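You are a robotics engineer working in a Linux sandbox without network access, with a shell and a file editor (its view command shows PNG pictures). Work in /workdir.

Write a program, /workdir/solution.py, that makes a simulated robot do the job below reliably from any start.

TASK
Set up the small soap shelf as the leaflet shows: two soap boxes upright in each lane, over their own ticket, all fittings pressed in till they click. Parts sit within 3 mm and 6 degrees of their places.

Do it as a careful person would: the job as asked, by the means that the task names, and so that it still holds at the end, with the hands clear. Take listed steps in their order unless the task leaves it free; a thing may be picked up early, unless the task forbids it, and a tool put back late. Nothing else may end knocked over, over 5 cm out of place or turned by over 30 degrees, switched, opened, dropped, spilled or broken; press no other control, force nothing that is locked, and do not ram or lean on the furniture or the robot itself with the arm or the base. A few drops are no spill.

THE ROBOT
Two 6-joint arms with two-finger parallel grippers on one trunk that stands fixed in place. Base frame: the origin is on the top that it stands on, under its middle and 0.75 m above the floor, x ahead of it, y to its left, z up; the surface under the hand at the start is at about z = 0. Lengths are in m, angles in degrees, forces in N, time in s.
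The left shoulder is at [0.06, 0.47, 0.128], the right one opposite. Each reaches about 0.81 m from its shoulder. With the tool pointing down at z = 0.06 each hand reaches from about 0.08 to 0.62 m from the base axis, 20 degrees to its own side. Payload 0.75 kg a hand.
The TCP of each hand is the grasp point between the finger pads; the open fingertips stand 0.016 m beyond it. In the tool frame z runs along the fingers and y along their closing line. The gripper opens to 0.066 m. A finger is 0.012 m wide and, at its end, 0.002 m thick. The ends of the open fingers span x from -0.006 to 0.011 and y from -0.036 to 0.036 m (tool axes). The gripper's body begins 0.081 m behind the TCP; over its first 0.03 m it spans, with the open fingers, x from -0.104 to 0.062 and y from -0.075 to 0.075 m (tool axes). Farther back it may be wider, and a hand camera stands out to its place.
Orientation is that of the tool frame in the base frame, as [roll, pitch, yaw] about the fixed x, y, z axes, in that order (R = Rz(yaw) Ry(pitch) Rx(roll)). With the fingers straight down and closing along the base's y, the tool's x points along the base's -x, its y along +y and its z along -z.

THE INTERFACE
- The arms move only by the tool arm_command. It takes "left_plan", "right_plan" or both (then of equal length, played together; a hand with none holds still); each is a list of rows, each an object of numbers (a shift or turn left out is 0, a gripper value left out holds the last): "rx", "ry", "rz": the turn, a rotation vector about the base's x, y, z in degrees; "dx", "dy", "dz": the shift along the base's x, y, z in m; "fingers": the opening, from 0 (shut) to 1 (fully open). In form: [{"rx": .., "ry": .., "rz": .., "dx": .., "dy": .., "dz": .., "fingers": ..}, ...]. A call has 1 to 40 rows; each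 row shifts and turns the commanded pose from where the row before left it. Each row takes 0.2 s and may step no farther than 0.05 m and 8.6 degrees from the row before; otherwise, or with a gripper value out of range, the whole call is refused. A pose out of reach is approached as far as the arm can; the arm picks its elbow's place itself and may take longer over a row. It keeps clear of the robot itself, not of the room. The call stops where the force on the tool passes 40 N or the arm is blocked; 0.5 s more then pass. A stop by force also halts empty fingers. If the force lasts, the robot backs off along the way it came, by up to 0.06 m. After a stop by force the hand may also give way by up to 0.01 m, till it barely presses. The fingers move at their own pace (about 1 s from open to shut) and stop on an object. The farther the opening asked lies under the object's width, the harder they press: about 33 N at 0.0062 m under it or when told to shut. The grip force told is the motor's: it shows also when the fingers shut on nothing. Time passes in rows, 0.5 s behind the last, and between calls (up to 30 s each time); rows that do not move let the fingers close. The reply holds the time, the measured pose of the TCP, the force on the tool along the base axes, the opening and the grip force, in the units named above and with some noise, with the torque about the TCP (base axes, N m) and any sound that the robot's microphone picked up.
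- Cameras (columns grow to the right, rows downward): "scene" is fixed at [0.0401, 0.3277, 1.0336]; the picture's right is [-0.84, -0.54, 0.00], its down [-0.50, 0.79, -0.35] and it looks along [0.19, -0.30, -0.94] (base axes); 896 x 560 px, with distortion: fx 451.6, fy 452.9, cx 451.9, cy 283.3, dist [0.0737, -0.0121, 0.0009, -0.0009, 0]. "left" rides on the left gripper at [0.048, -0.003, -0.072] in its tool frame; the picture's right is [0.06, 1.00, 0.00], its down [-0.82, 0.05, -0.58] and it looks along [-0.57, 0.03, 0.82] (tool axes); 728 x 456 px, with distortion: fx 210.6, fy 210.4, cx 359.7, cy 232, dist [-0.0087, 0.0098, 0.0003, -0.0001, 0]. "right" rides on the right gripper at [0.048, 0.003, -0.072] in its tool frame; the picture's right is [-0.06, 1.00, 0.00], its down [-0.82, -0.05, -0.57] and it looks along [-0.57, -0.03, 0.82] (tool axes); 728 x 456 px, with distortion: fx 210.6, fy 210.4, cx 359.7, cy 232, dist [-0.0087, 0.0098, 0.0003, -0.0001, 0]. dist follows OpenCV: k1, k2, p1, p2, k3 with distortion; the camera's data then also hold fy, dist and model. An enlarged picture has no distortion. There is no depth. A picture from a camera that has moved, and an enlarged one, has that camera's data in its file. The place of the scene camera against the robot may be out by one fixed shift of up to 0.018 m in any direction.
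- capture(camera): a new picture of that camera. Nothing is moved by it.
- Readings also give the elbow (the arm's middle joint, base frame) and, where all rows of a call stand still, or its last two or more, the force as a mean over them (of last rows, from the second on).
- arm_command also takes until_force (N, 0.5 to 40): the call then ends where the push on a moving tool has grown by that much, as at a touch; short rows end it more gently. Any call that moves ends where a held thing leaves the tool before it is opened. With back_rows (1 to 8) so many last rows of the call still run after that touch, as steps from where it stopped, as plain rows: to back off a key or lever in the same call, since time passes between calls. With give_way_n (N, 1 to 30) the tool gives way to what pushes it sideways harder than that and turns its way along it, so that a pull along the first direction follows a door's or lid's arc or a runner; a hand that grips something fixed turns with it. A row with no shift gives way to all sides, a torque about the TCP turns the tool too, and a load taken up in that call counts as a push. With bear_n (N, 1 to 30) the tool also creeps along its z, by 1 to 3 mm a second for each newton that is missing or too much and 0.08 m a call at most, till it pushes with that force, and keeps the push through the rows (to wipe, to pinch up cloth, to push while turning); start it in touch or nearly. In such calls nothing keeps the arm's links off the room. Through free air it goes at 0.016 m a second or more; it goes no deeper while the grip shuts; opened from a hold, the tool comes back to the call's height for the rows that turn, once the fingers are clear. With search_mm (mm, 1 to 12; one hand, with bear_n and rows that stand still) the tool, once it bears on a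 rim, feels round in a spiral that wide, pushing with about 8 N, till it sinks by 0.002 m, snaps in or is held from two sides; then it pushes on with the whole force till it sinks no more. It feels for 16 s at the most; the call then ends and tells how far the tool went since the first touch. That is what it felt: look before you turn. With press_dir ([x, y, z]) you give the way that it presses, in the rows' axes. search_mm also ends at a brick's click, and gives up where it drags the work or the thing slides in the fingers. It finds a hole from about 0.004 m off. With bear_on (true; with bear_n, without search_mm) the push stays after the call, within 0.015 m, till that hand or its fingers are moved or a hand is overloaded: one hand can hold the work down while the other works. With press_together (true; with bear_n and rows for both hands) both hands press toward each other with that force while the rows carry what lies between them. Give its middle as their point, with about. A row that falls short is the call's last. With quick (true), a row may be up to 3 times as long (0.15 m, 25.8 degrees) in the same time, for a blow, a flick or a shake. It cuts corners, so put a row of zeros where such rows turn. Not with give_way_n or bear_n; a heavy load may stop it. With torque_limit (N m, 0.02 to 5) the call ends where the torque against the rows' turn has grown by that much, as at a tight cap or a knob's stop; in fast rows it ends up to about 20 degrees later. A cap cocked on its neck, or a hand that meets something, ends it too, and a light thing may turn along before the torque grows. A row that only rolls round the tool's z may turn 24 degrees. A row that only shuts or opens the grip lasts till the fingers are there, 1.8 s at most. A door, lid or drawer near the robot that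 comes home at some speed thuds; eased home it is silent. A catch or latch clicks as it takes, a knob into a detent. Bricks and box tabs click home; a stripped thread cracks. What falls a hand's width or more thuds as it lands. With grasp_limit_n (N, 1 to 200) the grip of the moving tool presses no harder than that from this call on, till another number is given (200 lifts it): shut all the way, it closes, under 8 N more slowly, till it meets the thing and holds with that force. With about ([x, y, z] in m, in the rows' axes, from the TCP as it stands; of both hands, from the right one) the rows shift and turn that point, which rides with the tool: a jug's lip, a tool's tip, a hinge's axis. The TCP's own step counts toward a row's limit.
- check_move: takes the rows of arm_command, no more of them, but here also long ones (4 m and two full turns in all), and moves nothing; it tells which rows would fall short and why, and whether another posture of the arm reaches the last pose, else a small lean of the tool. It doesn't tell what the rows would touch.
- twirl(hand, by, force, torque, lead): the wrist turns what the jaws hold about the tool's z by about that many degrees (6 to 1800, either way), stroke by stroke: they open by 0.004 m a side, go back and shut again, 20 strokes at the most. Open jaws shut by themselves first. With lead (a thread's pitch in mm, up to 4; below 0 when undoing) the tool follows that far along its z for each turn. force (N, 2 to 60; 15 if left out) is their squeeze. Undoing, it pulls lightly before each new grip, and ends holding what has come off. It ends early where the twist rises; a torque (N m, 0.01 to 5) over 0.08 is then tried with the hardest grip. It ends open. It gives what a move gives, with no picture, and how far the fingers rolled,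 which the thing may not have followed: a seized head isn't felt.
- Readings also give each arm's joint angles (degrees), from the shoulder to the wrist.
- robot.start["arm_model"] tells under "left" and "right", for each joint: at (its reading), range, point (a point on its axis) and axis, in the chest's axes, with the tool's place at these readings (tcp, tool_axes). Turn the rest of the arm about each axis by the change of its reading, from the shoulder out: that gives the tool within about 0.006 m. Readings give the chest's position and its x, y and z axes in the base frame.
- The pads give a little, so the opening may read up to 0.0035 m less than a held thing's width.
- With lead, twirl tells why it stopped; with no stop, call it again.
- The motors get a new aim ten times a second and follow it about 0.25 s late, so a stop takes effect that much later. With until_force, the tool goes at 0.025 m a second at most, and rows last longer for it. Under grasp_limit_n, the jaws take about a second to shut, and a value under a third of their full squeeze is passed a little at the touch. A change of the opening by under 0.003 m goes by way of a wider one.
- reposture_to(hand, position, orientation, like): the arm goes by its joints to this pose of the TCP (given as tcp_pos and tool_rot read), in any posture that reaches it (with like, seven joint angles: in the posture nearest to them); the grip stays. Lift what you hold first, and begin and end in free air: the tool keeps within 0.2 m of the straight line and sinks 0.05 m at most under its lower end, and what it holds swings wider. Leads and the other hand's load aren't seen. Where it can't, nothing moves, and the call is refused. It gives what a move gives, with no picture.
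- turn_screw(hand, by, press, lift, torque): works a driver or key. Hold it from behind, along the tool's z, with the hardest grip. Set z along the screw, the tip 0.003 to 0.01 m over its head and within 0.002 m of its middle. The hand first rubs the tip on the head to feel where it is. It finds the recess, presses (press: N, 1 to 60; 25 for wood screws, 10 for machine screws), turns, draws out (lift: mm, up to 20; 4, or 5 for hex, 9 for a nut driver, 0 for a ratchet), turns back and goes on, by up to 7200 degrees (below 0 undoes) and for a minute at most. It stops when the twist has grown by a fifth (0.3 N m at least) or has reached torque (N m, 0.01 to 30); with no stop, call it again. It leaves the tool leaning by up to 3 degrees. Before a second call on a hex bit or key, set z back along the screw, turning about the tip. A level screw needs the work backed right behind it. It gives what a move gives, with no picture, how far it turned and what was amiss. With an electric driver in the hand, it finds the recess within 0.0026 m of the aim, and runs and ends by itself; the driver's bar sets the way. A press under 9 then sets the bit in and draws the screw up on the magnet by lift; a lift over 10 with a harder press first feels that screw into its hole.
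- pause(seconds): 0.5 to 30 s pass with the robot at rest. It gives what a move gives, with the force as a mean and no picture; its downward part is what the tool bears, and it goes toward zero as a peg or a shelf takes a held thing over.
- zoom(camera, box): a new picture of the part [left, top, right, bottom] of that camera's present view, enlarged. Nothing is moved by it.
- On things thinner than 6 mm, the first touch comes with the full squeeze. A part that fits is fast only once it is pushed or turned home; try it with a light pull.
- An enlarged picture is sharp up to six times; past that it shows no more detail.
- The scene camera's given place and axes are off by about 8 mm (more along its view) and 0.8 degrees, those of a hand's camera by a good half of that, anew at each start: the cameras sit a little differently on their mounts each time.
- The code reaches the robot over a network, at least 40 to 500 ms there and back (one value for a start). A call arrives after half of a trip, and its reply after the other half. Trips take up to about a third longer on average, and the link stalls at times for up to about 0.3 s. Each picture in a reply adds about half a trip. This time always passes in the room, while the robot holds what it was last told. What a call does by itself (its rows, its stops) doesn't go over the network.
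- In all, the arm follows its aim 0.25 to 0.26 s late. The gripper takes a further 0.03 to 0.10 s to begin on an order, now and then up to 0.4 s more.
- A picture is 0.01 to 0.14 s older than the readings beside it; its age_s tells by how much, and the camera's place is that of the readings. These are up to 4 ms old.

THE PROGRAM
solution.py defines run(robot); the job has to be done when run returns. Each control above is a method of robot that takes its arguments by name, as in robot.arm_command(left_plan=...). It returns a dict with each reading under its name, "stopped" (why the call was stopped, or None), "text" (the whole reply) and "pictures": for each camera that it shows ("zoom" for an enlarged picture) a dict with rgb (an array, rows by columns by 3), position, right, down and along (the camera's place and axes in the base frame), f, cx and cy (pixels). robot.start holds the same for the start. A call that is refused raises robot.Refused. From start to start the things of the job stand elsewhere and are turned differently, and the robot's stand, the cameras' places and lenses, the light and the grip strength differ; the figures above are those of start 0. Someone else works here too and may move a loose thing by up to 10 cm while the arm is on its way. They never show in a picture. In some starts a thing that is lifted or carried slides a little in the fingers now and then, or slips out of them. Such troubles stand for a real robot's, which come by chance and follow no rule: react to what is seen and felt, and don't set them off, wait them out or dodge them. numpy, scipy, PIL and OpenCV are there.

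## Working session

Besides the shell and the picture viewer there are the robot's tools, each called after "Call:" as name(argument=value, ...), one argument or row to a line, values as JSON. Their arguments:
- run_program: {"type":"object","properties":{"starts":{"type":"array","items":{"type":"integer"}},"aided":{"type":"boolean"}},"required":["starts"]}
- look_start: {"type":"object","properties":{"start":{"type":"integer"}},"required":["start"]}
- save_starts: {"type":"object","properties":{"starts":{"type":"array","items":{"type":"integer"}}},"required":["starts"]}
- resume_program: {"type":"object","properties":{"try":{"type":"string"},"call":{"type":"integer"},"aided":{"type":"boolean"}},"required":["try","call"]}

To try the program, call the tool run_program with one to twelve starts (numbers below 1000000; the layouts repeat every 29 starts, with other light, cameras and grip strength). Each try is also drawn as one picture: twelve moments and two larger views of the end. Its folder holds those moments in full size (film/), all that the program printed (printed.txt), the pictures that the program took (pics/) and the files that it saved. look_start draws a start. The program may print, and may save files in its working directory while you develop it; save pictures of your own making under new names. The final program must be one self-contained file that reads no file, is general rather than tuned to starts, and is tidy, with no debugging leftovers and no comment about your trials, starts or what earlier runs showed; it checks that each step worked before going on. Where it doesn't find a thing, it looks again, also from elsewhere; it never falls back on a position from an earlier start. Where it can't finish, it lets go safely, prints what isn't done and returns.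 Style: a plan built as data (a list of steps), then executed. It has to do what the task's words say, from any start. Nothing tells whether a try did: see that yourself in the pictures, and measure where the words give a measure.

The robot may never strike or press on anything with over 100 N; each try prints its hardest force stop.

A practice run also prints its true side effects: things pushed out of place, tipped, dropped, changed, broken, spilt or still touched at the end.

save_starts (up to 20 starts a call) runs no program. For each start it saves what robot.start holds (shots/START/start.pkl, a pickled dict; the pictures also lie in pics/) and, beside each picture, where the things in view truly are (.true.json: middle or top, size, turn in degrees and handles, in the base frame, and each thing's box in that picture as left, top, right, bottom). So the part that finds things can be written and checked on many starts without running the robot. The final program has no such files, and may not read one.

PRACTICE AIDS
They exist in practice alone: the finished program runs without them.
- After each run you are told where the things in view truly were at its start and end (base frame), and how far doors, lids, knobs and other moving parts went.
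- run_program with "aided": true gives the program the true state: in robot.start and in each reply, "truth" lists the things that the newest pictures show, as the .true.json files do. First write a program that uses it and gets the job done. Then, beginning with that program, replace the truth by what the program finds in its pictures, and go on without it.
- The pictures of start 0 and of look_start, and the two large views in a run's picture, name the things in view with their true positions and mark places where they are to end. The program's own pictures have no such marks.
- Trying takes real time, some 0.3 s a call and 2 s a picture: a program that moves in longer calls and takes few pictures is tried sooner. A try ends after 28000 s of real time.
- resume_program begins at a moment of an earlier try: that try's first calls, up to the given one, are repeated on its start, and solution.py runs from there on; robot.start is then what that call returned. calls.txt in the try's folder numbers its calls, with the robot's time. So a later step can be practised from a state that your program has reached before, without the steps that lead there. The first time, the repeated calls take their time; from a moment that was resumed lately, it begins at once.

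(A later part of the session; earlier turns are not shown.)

```bash
cd /workdir; awk '/olive ticket at/{f=1} f' runs/017_start1/log.txt | cut -c1-200
```

```text
#21 call 498 t=908 the olive ticket at 0, -64.7 mm on the base right final from [479.8 -96.1 15.5] tips (0, 1, 12) slant 0/0
  seen 0.98 120 [0.0 -0.4 -1.5 0.2 0.0 1.5] | far
    at [-1.7 0.2 -0.0] [0.3 0.1 0.0] F [-2.2 2.4 2.3] 
    at [0.6 0.8 0.7] [-0.1 0.4 0.0] F [-2.7 2.5 1.9] 
    at [0.8 0.6 -0.1] [-0.1 -0.2 0.0] F [-1.2 2.5 2.1] 
  gripped 52.8 of 54 F 30.4
  held 1.00 52 [-0.1 1.5 -3.8 -0.1 0.2 -0.5] open 52.8 | far
  base 0.93 195 [0.1 -0.4 0.0 -0.0 -0.1 -0.1]
    at [-1.2 -0.4 5.5] [0.3 0.4 -0.1] F [-6.0 3.4 0.5] 
    at [0.8 0.2 1.2] [0.2 0.4 -0.3] F [-10.1 4.2 0.1] 
    at [-1.4 0.1 5.2] [0.2 0.6 -0.2] F [-4.7 1.1 14.6] 
    >> call 516 stopped in row 3 (right hand): the force on the tool passed its limit at 40 N (the readings are from after the stop); the commanded pose is now the measured one 
  TROUBLE at call 516: the right arm stopped: stopped in row 3 (right hand): the force on the tool passed its limit at 40 N (the readings are from after the stop); the commanded pose is now the measur
  held 0.98 51 [-0.0 -0.3 -0.3 -0.2 0.0 -0.1] open 52.8 | far
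  base 0.96 203 [-0.1 -0.1 -0.2 -0.0 0.0 -0.1]
    at [-1.0 1.6 4.5] [0.1 0.3 0.2] F [-2.1 1.3 1.3] 
    at [-0.2 0.6 2.0] [0.2 -0.1 0.1] F [-2.1 1.6 2.2] 
    at [-0.0 -1.5 1.5] [-0.1 0.1 0.1] F [-3.7 1.0 8.3] 
    >> call 528  : snap
stops so far: 1, the hardest at 40 N
    at [-0.3 -1.8 -0.6] [0.1 0.1 0.1] F [-3.4 1.4 11.3] snap
stops so far: 1, the hardest at 40 N
  check 0.97 118 [-0.0 -0.5 -0.2 -0.7 0.0 -0.1] | far
#22 call 533 t=957 the orange ticket at 84, -64.7 mm on the base left final from [525.9 389.5 15.5] tips (0, 1, 12) slant 0/0
  seen 0.91 138 [-1.3 -0.9 0.9 -0.0 -0.1 -0.8] | far
    at [-1.5 -1.1 -0.4] [0.2 0.1 0.2] F [-0.4 1.8 2.3] 
    at [1.1 -0.0 0.6] [0.2 0.1 -0.2] F [0.4 1.4 1.7] 
    at [0.9 -0.5 0.4] [-0.2 0.1 -0.2] F [0.2 1.1 2.2] 
  gripped 52.8 of 54 F 30.2
  held 0.94 73 [0.2 0.5 1.1 -0.7 -0.3 0.3] open 52.8 | far
  base 0.99 106 [-0.6 0.9 -1.0 0.2 0.1 -0.1]
    at [-0.3 0.2 -0.7] [-0.0 -0.1 0.0] F [-11.7 -5.2 -1.7] 
    at [-0.8 0.2 0.6] [0.0 0.1 -0.1] F [2.6 1.3 3.0] 
    at [0.2 -1.0 4.8] [0.1 -0.1 0.0] F [-1.1 -0.2 7.8] 
    >> call 548  : snap
stops so far: 1, the hardest at 40 N
    at [-0.0 -1.0 0.4] [-0.1 -0.2 0.0] F [-3.9 -1.2 10.7] snap
stops so far: 1, the hardest at 40 N
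  check 0.55 84 [0.3 0.4 -0.6 0.2 0.1 -0.2] | far
#23 call 553 t=1019 the flag at 134, -65 mm on the base right final from [452.6 -285.0 52.3] tips (0, 0, 36) slant 0/0
  seen 0.98 107 [0.5 -0.3 -0.9 0.1 0.4 -0.7] | no truth
    at [-2.6 -0.5 -0.0] [0.3 0.2 0.0] F [-0.0 2.0 1.8] 
    at [-0.5 0.7 1.3] [0.2 0.1 -0.4] F [-0.8 1.3 2.3] 
    at [0.0 0.7 0.2] [-0.0 0.1 0.2] F [-0.5 1.1 2.7] 
  gripped 5.0 of 6 F 30.1
  held 0.79 77 [0.9 -0.2 0.2 -0.7 -0.6 -0.4] open 5.0 | no truth
  base 0.95 86 [-0.2 -0.8 -0.4 -0.2 -0.0 -0.0]
    at [-0.3 1.4 -0.8] [0.0 -0.1 -0.1] F [-2.7 1.8 2.3] 
    at [-0.8 -0.6 0.9] [0.1 0.2 -0.1] F [-1.2 0.6 1.9] 
    at [-2.6 1.7 7.7] [0.7 0.9 -0.0] F [-1.9 3.0 15.5] 
    at [-2.4 1.5 7.6] [0.8 1.1 0.1] F [-2.8 2.7 19.6] 
    at [-2.1 1.3 7.2] [0.8 1.0 0.1] F [-2.5 0.3 21.9] 
    at [-1.6 1.1 7.0] [0.4 1.1 0.2] F [-4.1 1.3 29.1] 
    at [-0.9 0.2 6.5] [0.3 0.9 0.3] F [-3.2 0.7 27.3] 
    at [-0.6 -0.5 5.9] [0.2 0.8 0.3] F [-3.4 0.1 29.0] 
    at [0.4 -1.6 4.5] [0.0 0.6 0.3] F [-5.1 0.5 31.0] 
  TROUBLE at call 577: the flag does not click; open 5.3 tips [301.6 -100.5 51.9]
  held 0.87 79 [-4.9 0.3 5.1 1.1 7.8 -0.1] open 5.0 | no truth
  TROUBLE at call 581: the flag has slid in the fingers; open 5.0 tips [304.4 -99.6 99.5]
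  held 0.95 74 [0.2 -0.0 0.8 -0.1 -2.3 -0.7] open 5.0 | no truth
  base 0.97 90 [-0.3 -1.0 -0.6 -0.3 0.0 -0.0]
    at [-0.4 -0.1 -0.4] [0.1 -0.1 0.1] F [-2.4 1.8 1.8] 
    at [-0.3 -0.2 1.8] [0.2 0.0 0.2] F [-2.1 0.7 1.6] 
    at [-1.2 1.8 5.3] [0.7 0.6 -0.3] F [-1.0 1.7 14.9] 
    at [-1.8 1.3 5.3] [0.7 0.7 -0.2] F [2.0 1.0 16.9] 
    at [-1.6 1.0 5.0] [0.7 0.7 -0.2] F [-1.9 2.5 25.4] 
    at [-1.2 1.0 4.5] [0.3 0.8 -0.1] F [0.5 1.7 26.9] 
    at [-0.5 0.6 3.7] [0.2 0.7 -0.1] F [0.9 2.1 29.9] 
    at [-0.3 0.2 2.5] [0.1 0.8 -0.2] F [0.4 2.8 31.0] 
  TROUBLE at call 594: the flag does not click; open 5.0 tips [303.4 -101.6 44.1]
  held 0.76 70 [-1.2 0.1 2.1 0.1 0.4 0.2] open 5.0 | no truth
  base 0.98 94 [-0.1 -0.9 -0.5 -0.2 -0.0 -0.0]
    at [-0.6 -0.2 -0.1] [-0.1 0.0 -0.0] F [-1.5 1.5 1.4] 
    at [-0.5 -0.1 0.3] [-0.1 0.1 0.1] F [-1.7 0.8 1.9] 
    at [-0.1 -0.6 0.0] [-0.2 0.0 0.1] F [-0.4 -0.5 2.2] 
    >> call 602  : snap
stops so far: 1, the hardest at 40 N
    at [-0.1 -1.0 -1.2] [0.0 -0.1 -0.0] F [-1.7 1.4 11.9] snap
stops so far: 1, the hardest at 40 N
  check 0.90 106 [-0.1 -0.7 -0.3 -0.3 0.3 0.3] | no truth
```

```bash
cd /workdir; wc -l src/*.py dev/*.py; cat solution.py; ls runs | tail -20; free -m; nproc
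```

```text
   223 src/a_geometry.py
   175 src/b_parts.py
   267 src/c_vision.py
   216 src/d_arm.py
    72 src/e_base.py
   124 src/f_find.py
   123 src/g_world.py
   330 src/h_plan.py
   304 src/i_job.py
    36 dev/armfit.py
    10 dev/armgrav.py
    51 dev/basefit.py
    21 dev/basefit2.py
    12 dev/core.py
    73 dev/devtools.py
    73 dev/exp.py
    27 dev/kin.py
    26 dev/kit.py
    40 dev/kit2.py
    22 dev/lagfit.py
    21 dev/lagfit2.py
    27 dev/load.py
    12 dev/lst.py
     8 dev/mm.py
     8 dev/mont.py
    43 dev/partfit.py
    22 dev/rec1.py
    20 dev/rec2.py
     8 dev/rec3.py
    33 dev/rec4.py
    21 dev/rec5.py
    33 dev/shapefit.py
    51 dev/survey0.py
     5 dev/t1.py
    25 dev/t10.py
    23 dev/t11.py
    27 dev/t12.py
    33 dev/t14.py
    11 dev/t2.py
    16 dev/t3.py
    49 dev/t4.py
    13 dev/t5.py
     7 dev/t6.py
    18 dev/t7.py
    16 dev/t8.py
    13 dev/t9.py
    21 dev/w.py
    10 dev/whole.py
  2819 total
import sys; sys.path.insert(0,'/workdir/dev')
from devtools import *
def run(robot):
    job=Job(Counted(robot)); DEV.job=job
    try:
        job.survey(); DEV.log('survey',DEV.calls(),[k.name for k in wanting(job.world.things)],round(time.process_time()))
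        for step in PLAN: job.carry_out(step)
    except Trouble as e:
        print('TROUBLE',e); DEV.log('TROUBLE',e)
    print(len(job.done),'done',round(time.process_time()))
007_start10
007_start11
008_start15
009_start7
010_start0
010_start15
010_start16
010_start17
010_start2
010_start9
011_start0
012_start3
013_start3
014_start3
015_start3
016_start3
017_start0
017_start1
017_start2
017_start4
               total        used        free      shared  buff/cache   available
Mem:            3984         298        3768          13          83        3686
Swap:              0           0           0
2
```

```bash
cd /workdir; cat src/a_geometry.py src/b_parts.py
```

```text
import copy
import functools
import itertools
import math
from dataclasses import dataclass

import cv2
import numpy as np
from scipy.optimize import least_squares
from scipy.spatial import ConvexHull, cKDTree
from scipy.spatial.transform import Rotation

MM = 1e-3
DEG = np.pi / 180


# ---------------------------------------------------------------- poses (4 x 4 matrices)

def pose(position=(0, 0, 0), rotation=None):
    out = np.eye(4)
    out[:3, 3] = position
    if rotation is not None:
        out[:3, :3] = rotation
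    return out


def rot_x(a):
    return np.array([[1, 0, 0], [0, np.cos(a), -np.sin(a)], [0, np.sin(a), np.cos(a)]])


def rot_y(a):
    return np.array([[np.cos(a), 0, np.sin(a)], [0, 1, 0], [-np.sin(a), 0, np.cos(a)]])


def rot_z(a):
    return np.array([[np.cos(a), -np.sin(a), 0], [np.sin(a), np.cos(a), 0], [0, 0, 1]])


def flat(x, y, yaw=0.0, z=0.0):
    return pose((x, y, z), rot_z(yaw))


def inverse(p):
    return pose(-p[:3, :3].T @ p[:3, 3], p[:3, :3].T)


def apply(p, points):
    return np.asarray(points) @ p[:3, :3].T + p[:3, 3]


def from_twist(t):
    """The pose that shifts by t[:3] and turns by the rotation vector t[3:]."""
    return pose(t[:3], cv2.Rodrigues(np.array(t[3:], float))[0])


def to_twist(p):
    return np.concatenate([p[:3, 3], rotation_vector(p[:3, :3])])


def rotation_vector(r):
    axis = np.array([r[2, 1] - r[1, 2], r[0, 2] - r[2, 0], r[1, 0] - r[0, 1]]) / 2
    sine, cosine = math.sqrt(axis @ axis), (r[0, 0] + r[1, 1] + r[2, 2] - 1) / 2
    if cosine < -0.9:
        return Rotation.from_matrix(r).as_rotvec()
    return axis * math.atan2(sine, cosine) / max(sine, 1e-15)


def turn_between(a, b):
    """The rotation vector, in the common frame, that turns pose a into pose b."""
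    return rotation_vector(b[:3, :3] @ a[:3, :3].T)


def between(a, b, share):
    return a @ from_twist(to_twist(inverse(a) @ b) * share)


def yaw_of(p):
    return np.arctan2(p[1, 0], p[0, 0])


def wrap(a):
    return (a + np.pi) % (2 * np.pi) - np.pi


def unit(v):
    return v / np.maximum(np.linalg.norm(v, axis=-1, keepdims=True), 1e-12)


def shifted(p, shift):
    return pose(p[:3, 3] + shift, p[:3, :3])


def raised(p, height):
    return shifted(p, (0, 0, height))


def apart(a, b):
    """Distance and angle between two poses."""
    t = to_twist(inverse(a) @ b)
    return np.linalg.norm(t[:3]), np.linalg.norm(t[3:])


# ---------------------------------------------------------------- solids

class Solid:
    """The convex hull of some corners (mm), with edges rounded by a radius (mm)."""

    def __init__(self, corners, rounding=0.0):
        self.corners = np.array(corners, float) * MM
        self.rounding = rounding * MM
        hull = ConvexHull(self.corners)
        _, first, face = np.unique(np.round(hull.equations * [1, 1, 1, 100], 4) + 0.0, axis=0,
                                   return_index=True, return_inverse=True)
        face = face.ravel()
        self.normals, self.offsets = hull.equations[first, :3], hull.equations[first, 3]
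        self.edges = []
        for i, others in enumerate(hull.neighbors):
            for k, j in enumerate(others):
                if j > i and face[i] != face[j]:
                    a, b = self.corners[np.delete(hull.simplices[i], k)]
                    self.edges.append((a, b, self.normals[face[i]], self.normals[face[j]]))

    def distance(self, points):
        """A lower bound of each point's distance from the solid; negative inside."""
        return (points @ self.normals.T + self.offsets).max(-1)

    def entry(self, origin, rays, grow=0.0):
        """How far along each ray (in lengths of it) the solid begins; inf for a miss."""
        rate = rays @ self.normals.T
        rate = np.where(np.abs(rate) < 1e-12, 1e-12, rate)
        at = -(self.normals @ origin + self.offsets - grow) / rate
        enter = np.where(rate < 0, at, -np.inf).max(1)
        leave = np.where(rate > 0, at, np.inf).min(1)
        return np.where((enter < leave) & (leave > 0), enter, np.inf)


def block(xs, ys, zs, rounding=0.0):
    return Solid(list(itertools.product(xs, ys, zs)), rounding)


def prism(profile, span, axis, rounding=0.0):
    """A profile in the two other axes, drawn along one axis."""
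    return Solid([np.insert(np.array(p, float), axis, s) for p in profile for s in span], rounding)


def arc(centre, radius, begin, end, count):
    a = np.linspace(begin, end, count) * DEG
    return [tuple(p) for p in np.c_[np.cos(a), np.sin(a)] * radius + centre]


def both(half):
    return -half, half


class Shape:
    """A rigid thing made of solids."""

    def __init__(self, solids, spacing=1.5 * MM):
        self.solids = solids
        self.corners = np.vstack([s.corners for s in solids])
        self.middle = (self.corners.min(0) + self.corners.max(0)) / 2
        self.half = self.corners.max(0) - self.middle
        self.radius = np.linalg.norm(self.corners - self.middle, axis=1).max()
        samples = []
        for solid in solids:
            for a, b, na, nb in solid.edges:
                count = int(np.linalg.norm(b - a) / spacing + 0.5)
                for k in range(count):
                    samples.append(np.r_[a + (b - a) * (k + 0.5) / count, unit(b - a), na, nb,
                                         solid.rounding])
        self.samples = np.array(samples)
        self.points = np.vstack([self.corners, self.samples[:, :3]])

    def distance(self, points):
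        return np.min([s.distance(points) for s in self.solids], axis=0)

    def nearest(self, points, far):
        """The distance of the nearest of some points, up to far."""
        near = points[(np.abs(points - self.middle) < self.half + far).all(1)]
        return min(self.distance(near).min(), far) if len(near) else far

    def entry(self, origin, rays, grow=0.0):
        return np.min([s.entry(origin, rays, grow) for s in self.solids], axis=0)

    def rests(self):
        """The poses in which it can lie on the table, the upright one first."""
        low, high = self.corners.min(0), self.corners.max(0)
        cells = np.stack(np.meshgrid(*(np.arange(a + MM / 2, b, MM) for a, b in zip(low, high))), -1)
        cells = cells.reshape(-1, 3)
        centre = cells[self.distance(cells) < 0].mean(0)
        hull, found = Solid(self.corners / MM), []
        for down, offset in sorted(zip(hull.normals, hull.offsets), key=lambda face: face[0][2]):
            height = -offset - down @ centre
            across = unit(np.cross(down, np.eye(3)[np.abs(down).argmin()]))
            axes = np.array([across, np.cross(across, down), -down])
            foot = centre + down * height + np.array(arc((0, 0), 0.2 * height, 0, 315, 8)) @ axes[:2]
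            if hull.distance(foot).max() < 0.05 * MM:
                found.append(pose(-axes @ (centre + down * height), axes) if found else np.eye(4))
        return found

    def outline(self, eye):
        """Points on the silhouette seen from eye, and the outward direction at each."""
        sight = eye - self.samples[:, :3]
        rim = (self.samples[:, 6:9] * sight).sum(1) * (self.samples[:, 9:12] * sight).sum(1) < 0
        point, along, na, nb, rounding = np.split(self.samples[rim], (3, 6, 9, 12), axis=1)
        out = unit(np.cross(along, sight[rim]))
        out *= np.sign((out * (na + nb)).sum(1))[:, None]
        point = point + rounding * (out - (na + nb) / (1 + (na * nb).sum(1))[:, None])
        shown = self.entry(eye, point - eye) > 1 - 2.5 * MM / np.linalg.norm(point - eye, axis=1)
        keep = shown & np.isinf(self.entry(eye, point + out * 0.9 * MM - eye))
        return point[keep], out[keep]


def gap(first, second, far=0.03):
    """About how far apart two placed shapes are, up to far; negative where they overlap."""
    least = far
    for (shape, placed), (other, where) in ((first, second), (second, first)):
        relative = inverse(where) @ placed
        if np.linalg.norm(apply(relative, shape.middle) - other.middle) > shape.radius + other.radius + far:
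            break
        least = min(least, other.nearest(apply(relative, shape.points), far))
    return least
# ---------------------------------------------------------------- the kit (mm)
# Each part has its origin under its middle and its front toward -y; so has the base.

@dataclass(frozen=True)
class Grip:
    axis: int               # of the part, along which the fingers close
    tips: tuple             # where the middle between the fingertips goes
    width: float            # of the part there
    opening: float          # of the fingers on the way in
    cost: float = 0.0

    def fits(self, opening):
        """Whether shut fingers that read this opening hold the part."""
        return self.width - min(4, 0.8 * self.width) < opening < self.width + 1.5


@dataclass(frozen=True, eq=False)
class Kind:
    name: str
    colour: str
    count: int
    shape: Shape
    grips: list
    two_faced: bool         # whether it is the same after half a turn

    def traces(self, eye):
        return [(*self.shape.outline(eye), self.colour)]

    @property
    def height(self):
        return self.shape.corners[:, 2].max() / MM

    def rests(self):
        """The ways in which it can lie that look different."""
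        found = []
        for rest in self.shape.rests:
            up = rest[2, :3]
            twins = [up * (-1, -1, 1)] * self.two_faced + [-up] * (len(self.shape.corners) == 8)
            if not any(np.allclose(twin, other[2, :3], atol=0.01) for twin in twins for other in found):
                found.append(rest)
        return found


@dataclass(eq=False)
class Thing:
    kind: Kind
    pose: np.ndarray
    fitted: bool = False    # whether it is in its place on the shelf

    @property
    def body(self):
        return self.kind.shape, self.pose

    @property
    def middle(self):
        return apply(self.pose, self.kind.shape.middle)

    @property
    def upright(self):
        return self.pose[2, 2] > 0.99


ROUND = 0.6
LANES = {"lavender": -84, "olive": 0, "orange": 84}
DIVIDER = Kind(
    "divider", "white", 4,
    Shape([block(both(7), both(58), (0, 7), ROUND),
           prism([(-58, 6), (58, 6)] + arc((48, 36), 10, 0, 90, 4) + arc((-48, 36), 10, 90, 180, 4),
                 both(1.5), 0, ROUND)]),
    [Grip(0, (0, y, 18), 3, 22, abs(y) / 30) for y in (0, -15, 15, -30, 30)], True)
FENCE = Kind(
    "front fence", "blue", 3,
    Shape([block(both(26), both(7), (0, 7), ROUND), block(both(34), both(1.5), (7, 27), ROUND)]),
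    [Grip(1, (x, 0, 11), 3, 22, abs(x) / 15) for x in (0, -12, 12)], True)
STOP = Kind(
    "back stop", "red", 3,
    Shape([block(both(22), both(14), (0, 7), ROUND), block(both(22), (-14, -11), (6, 56), ROUND),
           prism([(-12, 6), (14, 6), (14, 40), (-12, 53)], both(2), 0, ROUND)]),
    [Grip(0, (0, 6, 29), 4, 20), Grip(0, (0, 9, 37), 4, 20, 0.5), Grip(1, (0, 0, 26), 28, 46, 1.5),
     Grip(1, (-14, -12.5, 40), 3, 22, 1.5), Grip(1, (14, -12.5, 40), 3, 22, 1.5)], False)
FLAG = Kind(
    "flag", "yellow", 1,
    Shape([block(both(10), both(10), (0, 18), ROUND), block(both(3.9), both(3), (17, 64), ROUND),
           prism(arc((0, 83), 22, 0, 340, 18), both(1.5), 1)]),
    [Grip(1, (0, 0, 36), 6, 24)], True)
BOXES = {colour: Kind(
    colour + " box", colour, 2, Shape([block(both(38), both(15), (0, 52))]),
    [Grip(1, (x, 0, 38), 30, 46, abs(x) / 12) for x in (0, -12, 12)], True) for colour in LANES}
TICKETS = {colour: Kind(
    colour + " ticket", colour, 1,
    Shape([prism([(-8, 0), (8, 0), (8, 31), (3, 31), (-8, 9)], both(27), 0, ROUND)]),
    [Grip(0, (0, 1, 12), 54, 66), *(Grip(1, (x, 0, 5), 16, 32, 2) for x in (0, -15, 15))], False) for colour in LANES}
KINDS = [*BOXES.values(), DIVIDER, FLAG, STOP, FENCE, *TICKETS.values()]

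FLOOR, SEAT, DECK, CHAMFER = 13, 14, 21, 2.5
PLATE = Shape([block(both(152), both(82), (FLOOR, DECK))], spacing=4 * MM)
BASE = Shape([block(both(156), both(86), (0, FLOOR)), *PLATE.solids], spacing=4 * MM)


# ---------------------------------------------------------------- the plan, as the leaflet shows it

@dataclass(frozen=True, eq=False)
class Step:
    kind: Kind
    place: tuple            # of the part in the base's frame
    slot: tuple             # width and length of the slot that it clicks into, if any
    way: list               # poses that lead it there, in the frame of that place
    release: float = None   # how wide the fingers open, if not as wide as they came

    @property
    def seat(self):
        return pose(np.array(self.place) * MM)

    def __str__(self):
        return f"the {self.kind.name} at {self.place[0]}, {self.place[1]} mm on the base"


def way(*stops):
    return [pose(np.array((0, back, up)) * MM) for back, up in stops]


# There is no room for a finger between two boxes: the rear one goes in leaning back on its heel.
ON_HEEL = pose((0, 15 * MM, 0), rot_x(-12 * DEG)) @ pose((0, -15 * MM, 0))
FROM_ABOVE = way((0, 52), (0, 20), (0, 11), (0, 0))
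FROM_BEHIND = way((9, 66), (8, 22), (1, 10.5), (0, 0))
INTO_LANE = way((3, 60), (2, 44), (1.5, 28), (0.5, 10), (0, 0))
LEANING = [ON_HEEL @ stop for stop in way((0, 62), (0, 46), (0, 28), (0, 10), (0, 0))]

PLAN = [
    *(Step(DIVIDER, (u, 14, SEAT), (15, 117), FROM_ABOVE) for u in (-126, -42, 42, 126)),
    *(Step(FENCE, (u, -36, SEAT), (53, 15), FROM_ABOVE) for u in LANES.values()),
    *(Step(BOXES[colour], (u, -18, DECK), None, INTO_LANE, 38) for colour, u in LANES.items()),
    *(Step(BOXES[colour], (u, 13.5, DECK), None, LEANING, 34) for colour, u in LANES.items()),
    *(Step(STOP, (u, 44.4, SEAT), (45, 29), FROM_BEHIND, 14) for u in LANES.values()),
    *(Step(TICKETS[colour], (u, -64.7, SEAT), (55, 16.2), FROM_ABOVE) for colour, u in LANES.items()),
    Step(FLAG, (134, -65, SEAT), (21, 21), FROM_ABOVE, 16),
]
SLOTS = [step.place[:2] + step.slot for step in PLAN if step.slot]


# ---------------------------------------------------------------- how the base looks

def slot_outline(slot, eye):
    """The border of what an eye sees of a slot's light floor."""
    middle, half, eye = np.array(slot[:2]), np.array(slot[2:]) / 2, eye / MM
    sides = {}
    for axis, sign in itertools.product((0, 1), (-1, 1)):
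        edges = [(middle[axis] + sign * (half[axis] + more), z)
                 for more, z in ((0, FLOOR), (0, DECK - CHAMFER), (CHAMFER, DECK))]
        shade = [eye[axis] + (at - eye[axis]) * (eye[2] - FLOOR) / (eye[2] - z) for at, z in edges]
        inner = int(np.argmin(np.array(shade) * sign))
        sides[axis, sign] = (*edges[inner], shade[inner])
    spans = [(sides[axis, -1][2], sides[axis, 1][2]) for axis in (0, 1)]
    if min(high - low for low, high in spans) < 4:
        return np.zeros((0, 3)), np.zeros((0, 3))
    points, outs = [], []
    for (axis, sign), (at, z, _) in sides.items():
        low, high = spans[1 - axis]
        run = np.linspace(low + 2, high - 2, int((high - low) / 3.5) + 1)
        point = np.full((len(run), 3), float(z))
        point[:, axis] = at
        point[:, 1 - axis] = eye[1 - axis] + (run - eye[1 - axis]) * (eye[2] - z) / (eye[2] - FLOOR)
        out = unit(np.cross(np.eye(3)[1 - axis], eye - point))
        points.append(point * MM)
        outs.append(out * np.sign(out[:, axis:axis + 1] * sign))
    return np.vstack(points), np.vstack(outs)


def base_traces(slots):
    """The outlines of the base's dark plate and of these empty slots."""
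    def traces(eye):
        point, out = PLATE.outline(eye)
        return [(point, -out, "bright")] + [(*slot_outline(slot, eye), "bright") for slot in slots]
    return traces
```

```bash
cd /workdir; cat src/i_job.py
```

```text
# ---------------------------------------------------------------- the work

# Postures from which each hand looks over its half of the table: waist, radius, tilt and roll.
SWEEP = [(75, 0.38, 5, 0), (42, 0.42, 15, 0), (20, 0.41, 18, 0), (0, 0.40, 20, 0), (14, 0.45, 0, -90),
         (5, 0.38, 5, -90), (8, 0.28, 0, -90), (15, 0.36, 10, 0), (45, 0.31, 0, 0), (88, 0.31, 0, 0),
         (90, 0.32, 0, 165), (55, 0.33, 0, 165), (15, 0.35, 0, 165)]


@dataclass
class Load:
    arm: Arm
    thing: Thing
    grip: Grip
    pose: np.ndarray        # of the part in the tool's frame
    tries: int = 0          # how often it has been offered to its place


class Job:
    def __init__(self, robot):
        self.arms = [Arm(robot, side) for side in ("left", "right")]
        for arm in self.arms:
            arm.gains = white_balance(robot.start["pictures"][arm.side]["rgb"])
        self.world = World()
        self.busy = self.arms[0]    # the arm that worked last
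        self.focus = None           # where to look after some trouble
        self.load = None
        self.retreat = None         # in a tight place: the pose to go back to, and how wide to open
        self.done = []

    # getting about

    def travel(self, arm, tool, opening=None):
        """Rise, cross over and come down to a pose; the other arm makes room first."""
        for other in self.arms:
            if other is not arm:
                self.park(other)
        self.cross(arm, tool, opening)

    def cross(self, arm, tool, opening=None):
        load = self.load if self.load and self.load.arm is arm else None
        hand = (round(max(arm.opening, opening or 0)), *((load.thing, load.pose) if load else ()))
        up, down = (climb(self.world, arm, end, *hand) for end in (arm.tool, tool))
        if not (up and down):
            raise Trouble(f"no room for the {arm.side} arm above its work")
        arm.go(up[1:] + route(self.world, arm, up[-1], down[-1], *hand) + down[-2::-1], opening)

    def park(self, arm):
        if np.abs(arm.read - PARKED).max() > 8 * DEG:
            self.cross(arm, arm.forward(PARKED + arm.offsets))

    # looking

    def sweep(self):
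        views = []
        for arm in self.arms:
            self.park(arm)
        for arm in self.arms:
            for waist, radius, tilt, roll in SWEEP:
                facing = rot_z(arm.sign * waist * DEG)
                arm.go([arm.posture(pose(arm.shoulder * (1, 1, 0) + facing @ (radius, 0, 0.23),
                                         facing @ rot_y(-tilt * DEG) @ pointing_down(arm.sign * roll * DEG)))],
                       FULL_OPENING)
                views.append(arm.look())
            arm.go([PARKED])
        return views

    def survey(self):
        """Find the base, calibrate both arms by it, then measure all that stands on the table."""
        world, sightings = self.world, []
        for arm in self.arms:
            arm.go([PARKED])
        views = self.sweep()
        world.base = search_base(views)

        def sight(view):
            view.arm.locate(view)
            if (np.linalg.norm(view.pose[:3, 3] - world.base[:3, 3]) < 0.42
                    and len(outline_in(view, base_traces(SLOTS), world.base, ())[0]) > 300):
                known = sum(seen[0].arm is view.arm for seen in sightings)
                fit = locate_base(view, world.base, (36 if known < 4 else 20) * MM)
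                if fit.support > 0.7:
                    sightings.append(sighting(view, fit))
                    world.base = calibrate(self.arms, world.base, sightings)

        for view in sorted(views, key=lambda view: np.linalg.norm(view.pose[:3, 3] - world.base[:3, 3])):
            sight(view)
        for arm in self.arms:
            had = [view.read + arm.offsets for view, *_ in sightings if view.arm is arm]
            for q in vantages(world, arm, world.base[:3, 3], 6, had):
                self.travel(arm, arm.forward(q))
                views.append(arm.look())
                sight(views[-1])
            if sum(view.arm is arm for view, *_ in sightings) < 4:
                raise Trouble(f"the {arm.side} hand does not see the base well enough")
        for view in views:
            view.arm.locate(view)
        world.measure_room(views)
        world.things = list(find_things(views, world.fixed, []))
        world.measure_clutter(views)
        self.focus = world.base[:3, 3]

    def take_in(self, views):
        """Forget the loose things that these pictures show to be gone, and add the new ones."""
        world = self.world

        def borne_out(thing, unseen):
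            others = [other for other in world.things if other is not thing]
            return agreement(nearest_views(views, thing.middle), thing, others, unseen)

        world.things = [thing for thing in world.things if thing.fitted or borne_out(thing, 1.0) > 0.6]
        for new in find_things(views, world.fixed, world.things):
            alike = [thing for thing in world.things if thing.kind is new.kind]
            world.add(new)
            if len(alike) >= new.kind.count:
                world.things.remove(min((thing for thing in alike + [new] if not thing.fitted),
                                        key=lambda thing: borne_out(thing, 0.7)))
        DEV.world(self, views)

    def look_at(self, arm, point, count, views):
        had = [view.read + arm.offsets for view in views if view.arm is arm]
        for q in vantages(self.world, arm, point * (1, 1, 0), count, had):
            self.travel(arm, arm.forward(q), FULL_OPENING)
            views.append(arm.look())

    def look_around(self, point):
        """Take in what stands round a point, and look farther while a part is missing."""
        views = []
        for arms, count in (([self.busy], 4), (self.arms, 5), ([], 0)):
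            for arm in arms:
                self.look_at(arm, point, count, views)
            if not arms:
                views += self.sweep()
            self.take_in(views)
            if not wanting(self.world.things):
                return

    def refit(self, view, thing):
        """Fit a thing that rests on something, near where it is thought to be."""
        traces, hiders = thing.kind.traces, self.world.near(thing.middle, thing)
        guess = thing.pose
        for reach, turn, step in ((21, 12, 3), (6, 3, 1.5)):
            guess = slide_to_edges([view], traces, guess, hiders, reach * MM, turn * DEG, step * MM)
        prior = spread(np.array((8, 8, 1.5)) * MM, np.array((0.7, 0.7, 8)) * DEG, guess[:3, :3])
        return fit_edges(view, traces, guess, prior, hiders, (3, 2, 1.2, 0.8))

    def measure_load(self, view):
        """See how the part sits between the fingers."""
        load = self.load
        traces = load.thing.kind.traces
        prior = spread(np.array((4, 0.7, 4)) * MM, np.array((1.5, 8, 1.5)) * DEG, load.pose[:3, :3],
                       apply(inverse(load.pose), TIPS))
        fit = fit_edges(view, traces, view.tool @ load.pose, prior,
                        self.world.near(view.tool[:3, 3], load.thing, 0.3), (3, 2, 1.2, 0.8))
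        DEV.held(view, load, fit)
        if fit.support < 0.5:
            raise Trouble(f"the {load.thing.kind.name} does not sit in the fingers as it should")
        load.pose = inverse(view.tool) @ fit.pose
        load.thing.pose = fit.pose

    def measure_base(self, view):
        """The base's pose as this picture has it."""
        empty = [step.place[:2] + step.slot for step in PLAN if step.slot and step not in self.done]
        hiders = self.world.near(self.world.base[:3, 3], reach=0.25)
        eye = apply(inverse(self.world.base), view.pose[:3, 3])
        fit = fit_edges(view, base_traces(empty), self.world.base, spread(0.8 * MM, 0.3 * DEG, about=eye),
                        hiders, (3, 2, 1.2, 0.8))
        DEV.base(view, self, empty, hiders, fit)
        return fit.pose if fit.support > 0.5 and fit.count > 30 else self.world.base

    # handling

    def follow(self, arm, tool, within=5 * MM):
        """Move carefully to a pose near things, and make sure that nothing was in the way."""
        arm.go(arm.line(tool), pace=0.015)
        DEV.moved(arm, tool)
        arm.settle(tool, within / 2, 2)
        if apart(arm.tool, tool)[0] > within:
            raise Trouble("something is in the way of the hand")

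    def pick(self, move):
        arm, thing, grip = move.arm, move.thing, move.hold.grip
        self.busy, self.focus = arm, thing.middle
        self.travel(arm, move.take[0], FULL_OPENING)
        view = arm.look()
        fit = self.refit(view, thing)
        DEV.seen(view, self, thing, fit)
        shift, turn = apart(thing.pose, fit.pose)
        if fit.support < 0.55 or shift > 12 * MM or turn > 12 * DEG:
            self.world.things.remove(thing)
            raise Trouble(f"the {thing.kind.name} is not where it was")
        change, thing.pose = fit.pose @ inverse(thing.pose), fit.pose
        hover, tool = change @ move.take[0], change @ move.take[-1]
        arm.go(arm.line(hover), move.opening, pace=0.02)
        self.retreat = hover, move.opening
        for height in (24, 9, 0):
            self.follow(arm, raised(tool, height * MM))
        arm.set_fingers(0)
        DEV.gripped(arm, grip)
        if not grip.fits(arm.opening):
            raise Trouble(f"the fingers did not close on the {thing.kind.name}")
        held = inverse(arm.tool) @ tool @ inverse(move.hold.tool)
        held[1, 3] -= apply(held, np.array(grip.tips) * MM)[1]
        self.load = Load(arm, thing, grip, held)
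        self.back_off(arm)

    def back_off(self, arm):
        """Leave a tight place the way that the hand came in."""
        if self.retreat:
            (tool, _), self.retreat = self.retreat, None
            first = shifted(arm.tool, (tool[:3, 3] - arm.tool[:3, 3]) * (0, 0, 0.45))
            arm.go(arm.line(first, tool), pace=0.012)

    def put(self, way, step):
        load = self.load
        arm, thing = load.arm, load.thing
        self.travel(arm, way[0] @ inverse(load.pose))
        view, planned = arm.look(), load.pose
        self.measure_load(view)
        shift, turn = apart(planned @ pose(thing.kind.shape.middle), load.pose @ pose(thing.kind.shape.middle))
        if shift > 5 * MM or turn > 5 * DEG:
            raise Trouble(f"the {thing.kind.name} has slid in the fingers")
        change = self.measure_base(view) @ inverse(self.world.base) if step else np.eye(4)
        tools = [change @ stop @ inverse(load.pose) for stop in way]
        opening = step and step.release or load.grip.opening
        load.tries += 1
        self.retreat = tools[0], opening
        for tool in tools[1:-1]:
            self.follow(arm, tool)
            arm.settle(tool, 1.3 * MM, 2)
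        if step and step.slot:
            self.press(arm, tools[-1])
        else:
            self.lower(arm, tools[-1])
        arm.relax()
        arm.set_fingers(opening)
        self.load, self.retreat, thing.pose = None, None, way[-1]
        hold = Hold(load.grip, inverse(load.pose), 0.0)
        up = thing.pose[:3, 2] if step else np.array([0, 0, 1.0])
        entry = within_reach(arm, shifted(thing.pose, up * rise(thing.kind, thing.pose, hold)), hold.tool)
        if step:
            thing.pose, thing.fitted = self.world.base @ step.seat, True
            self.done.append(step)
        arm.go(arm.line(shifted(arm.tool, up * 20 * MM), entry @ hold.tool), pace=0.012)
        if step:
            DEV.check(self, arm, thing)

    def lower(self, arm, tool):
        """Bring a part down until it stands."""
        arm.go(arm.line(raised(tool, -1.5 * MM)), pace=0.008, touching=True)
        DEV.moved(arm, tool)
        for _ in range(2):
            if arm.tool[2, 3] - tool[2, 3] > 2 * MM:
                arm.push(2.5)
                DEV.moved(arm, tool)
        if apart(arm.tool, tool)[0] > 4 * MM:
            raise Trouble(f"the {self.load.thing.kind.name} does not come down")

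    def press(self, arm, tool):
        """Push a fitting home until it clicks."""
        heard = arm.go(arm.line(tool), pace=0.008, touching=True)
        DEV.moved(arm, tool, heard)
        for force in (7, 5, 5, 5, 4, 4):
            if "snap" in heard or np.linalg.norm(arm.force) > 30:
                break
            heard = arm.push(force)
            DEV.moved(arm, tool, heard)
        if "snap" not in heard:
            raise Trouble(f"the {self.load.thing.kind.name} does not click")

    def recover(self):
        """Get the hand clear after some trouble, and see how things stand."""
        arm = self.busy
        arm.relax()
        if self.load and not self.load.grip.fits(arm.opening):
            self.world.things.remove(self.load.thing)
            self.load, self.focus = None, apply(arm.tool, TIPS)
        if not self.load:
            arm.set_fingers(self.retreat[1] if self.retreat else FULL_OPENING)
        self.back_off(arm)
        if not self.load:
            self.look_around(self.focus)

    def carry_out(self, step):
        troubled = False
        for _ in range(8):
            try:
                if troubled:
                    self.recover()
                    troubled = False
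                if self.load:
                    self.put(*ways_on(self.world, self.load, step if self.load.thing.kind is step.kind and self.load.tries < 3 else None))
                else:
                    move = step is PLAN[0] and early_move(self.world, self.arms)
                    move = move or next_move(self.world, self.arms, step)
                    DEV.move(self, step, move)
                    self.pick(move)
                    self.put(move.way, move.step)
            except Trouble as trouble:
                print(f"At {step}: {trouble}.")
                DEV.trouble(self, trouble)
                troubled = True
            if step in self.done and not troubled:
                return
        raise Trouble(f"{step} could not be placed")
```

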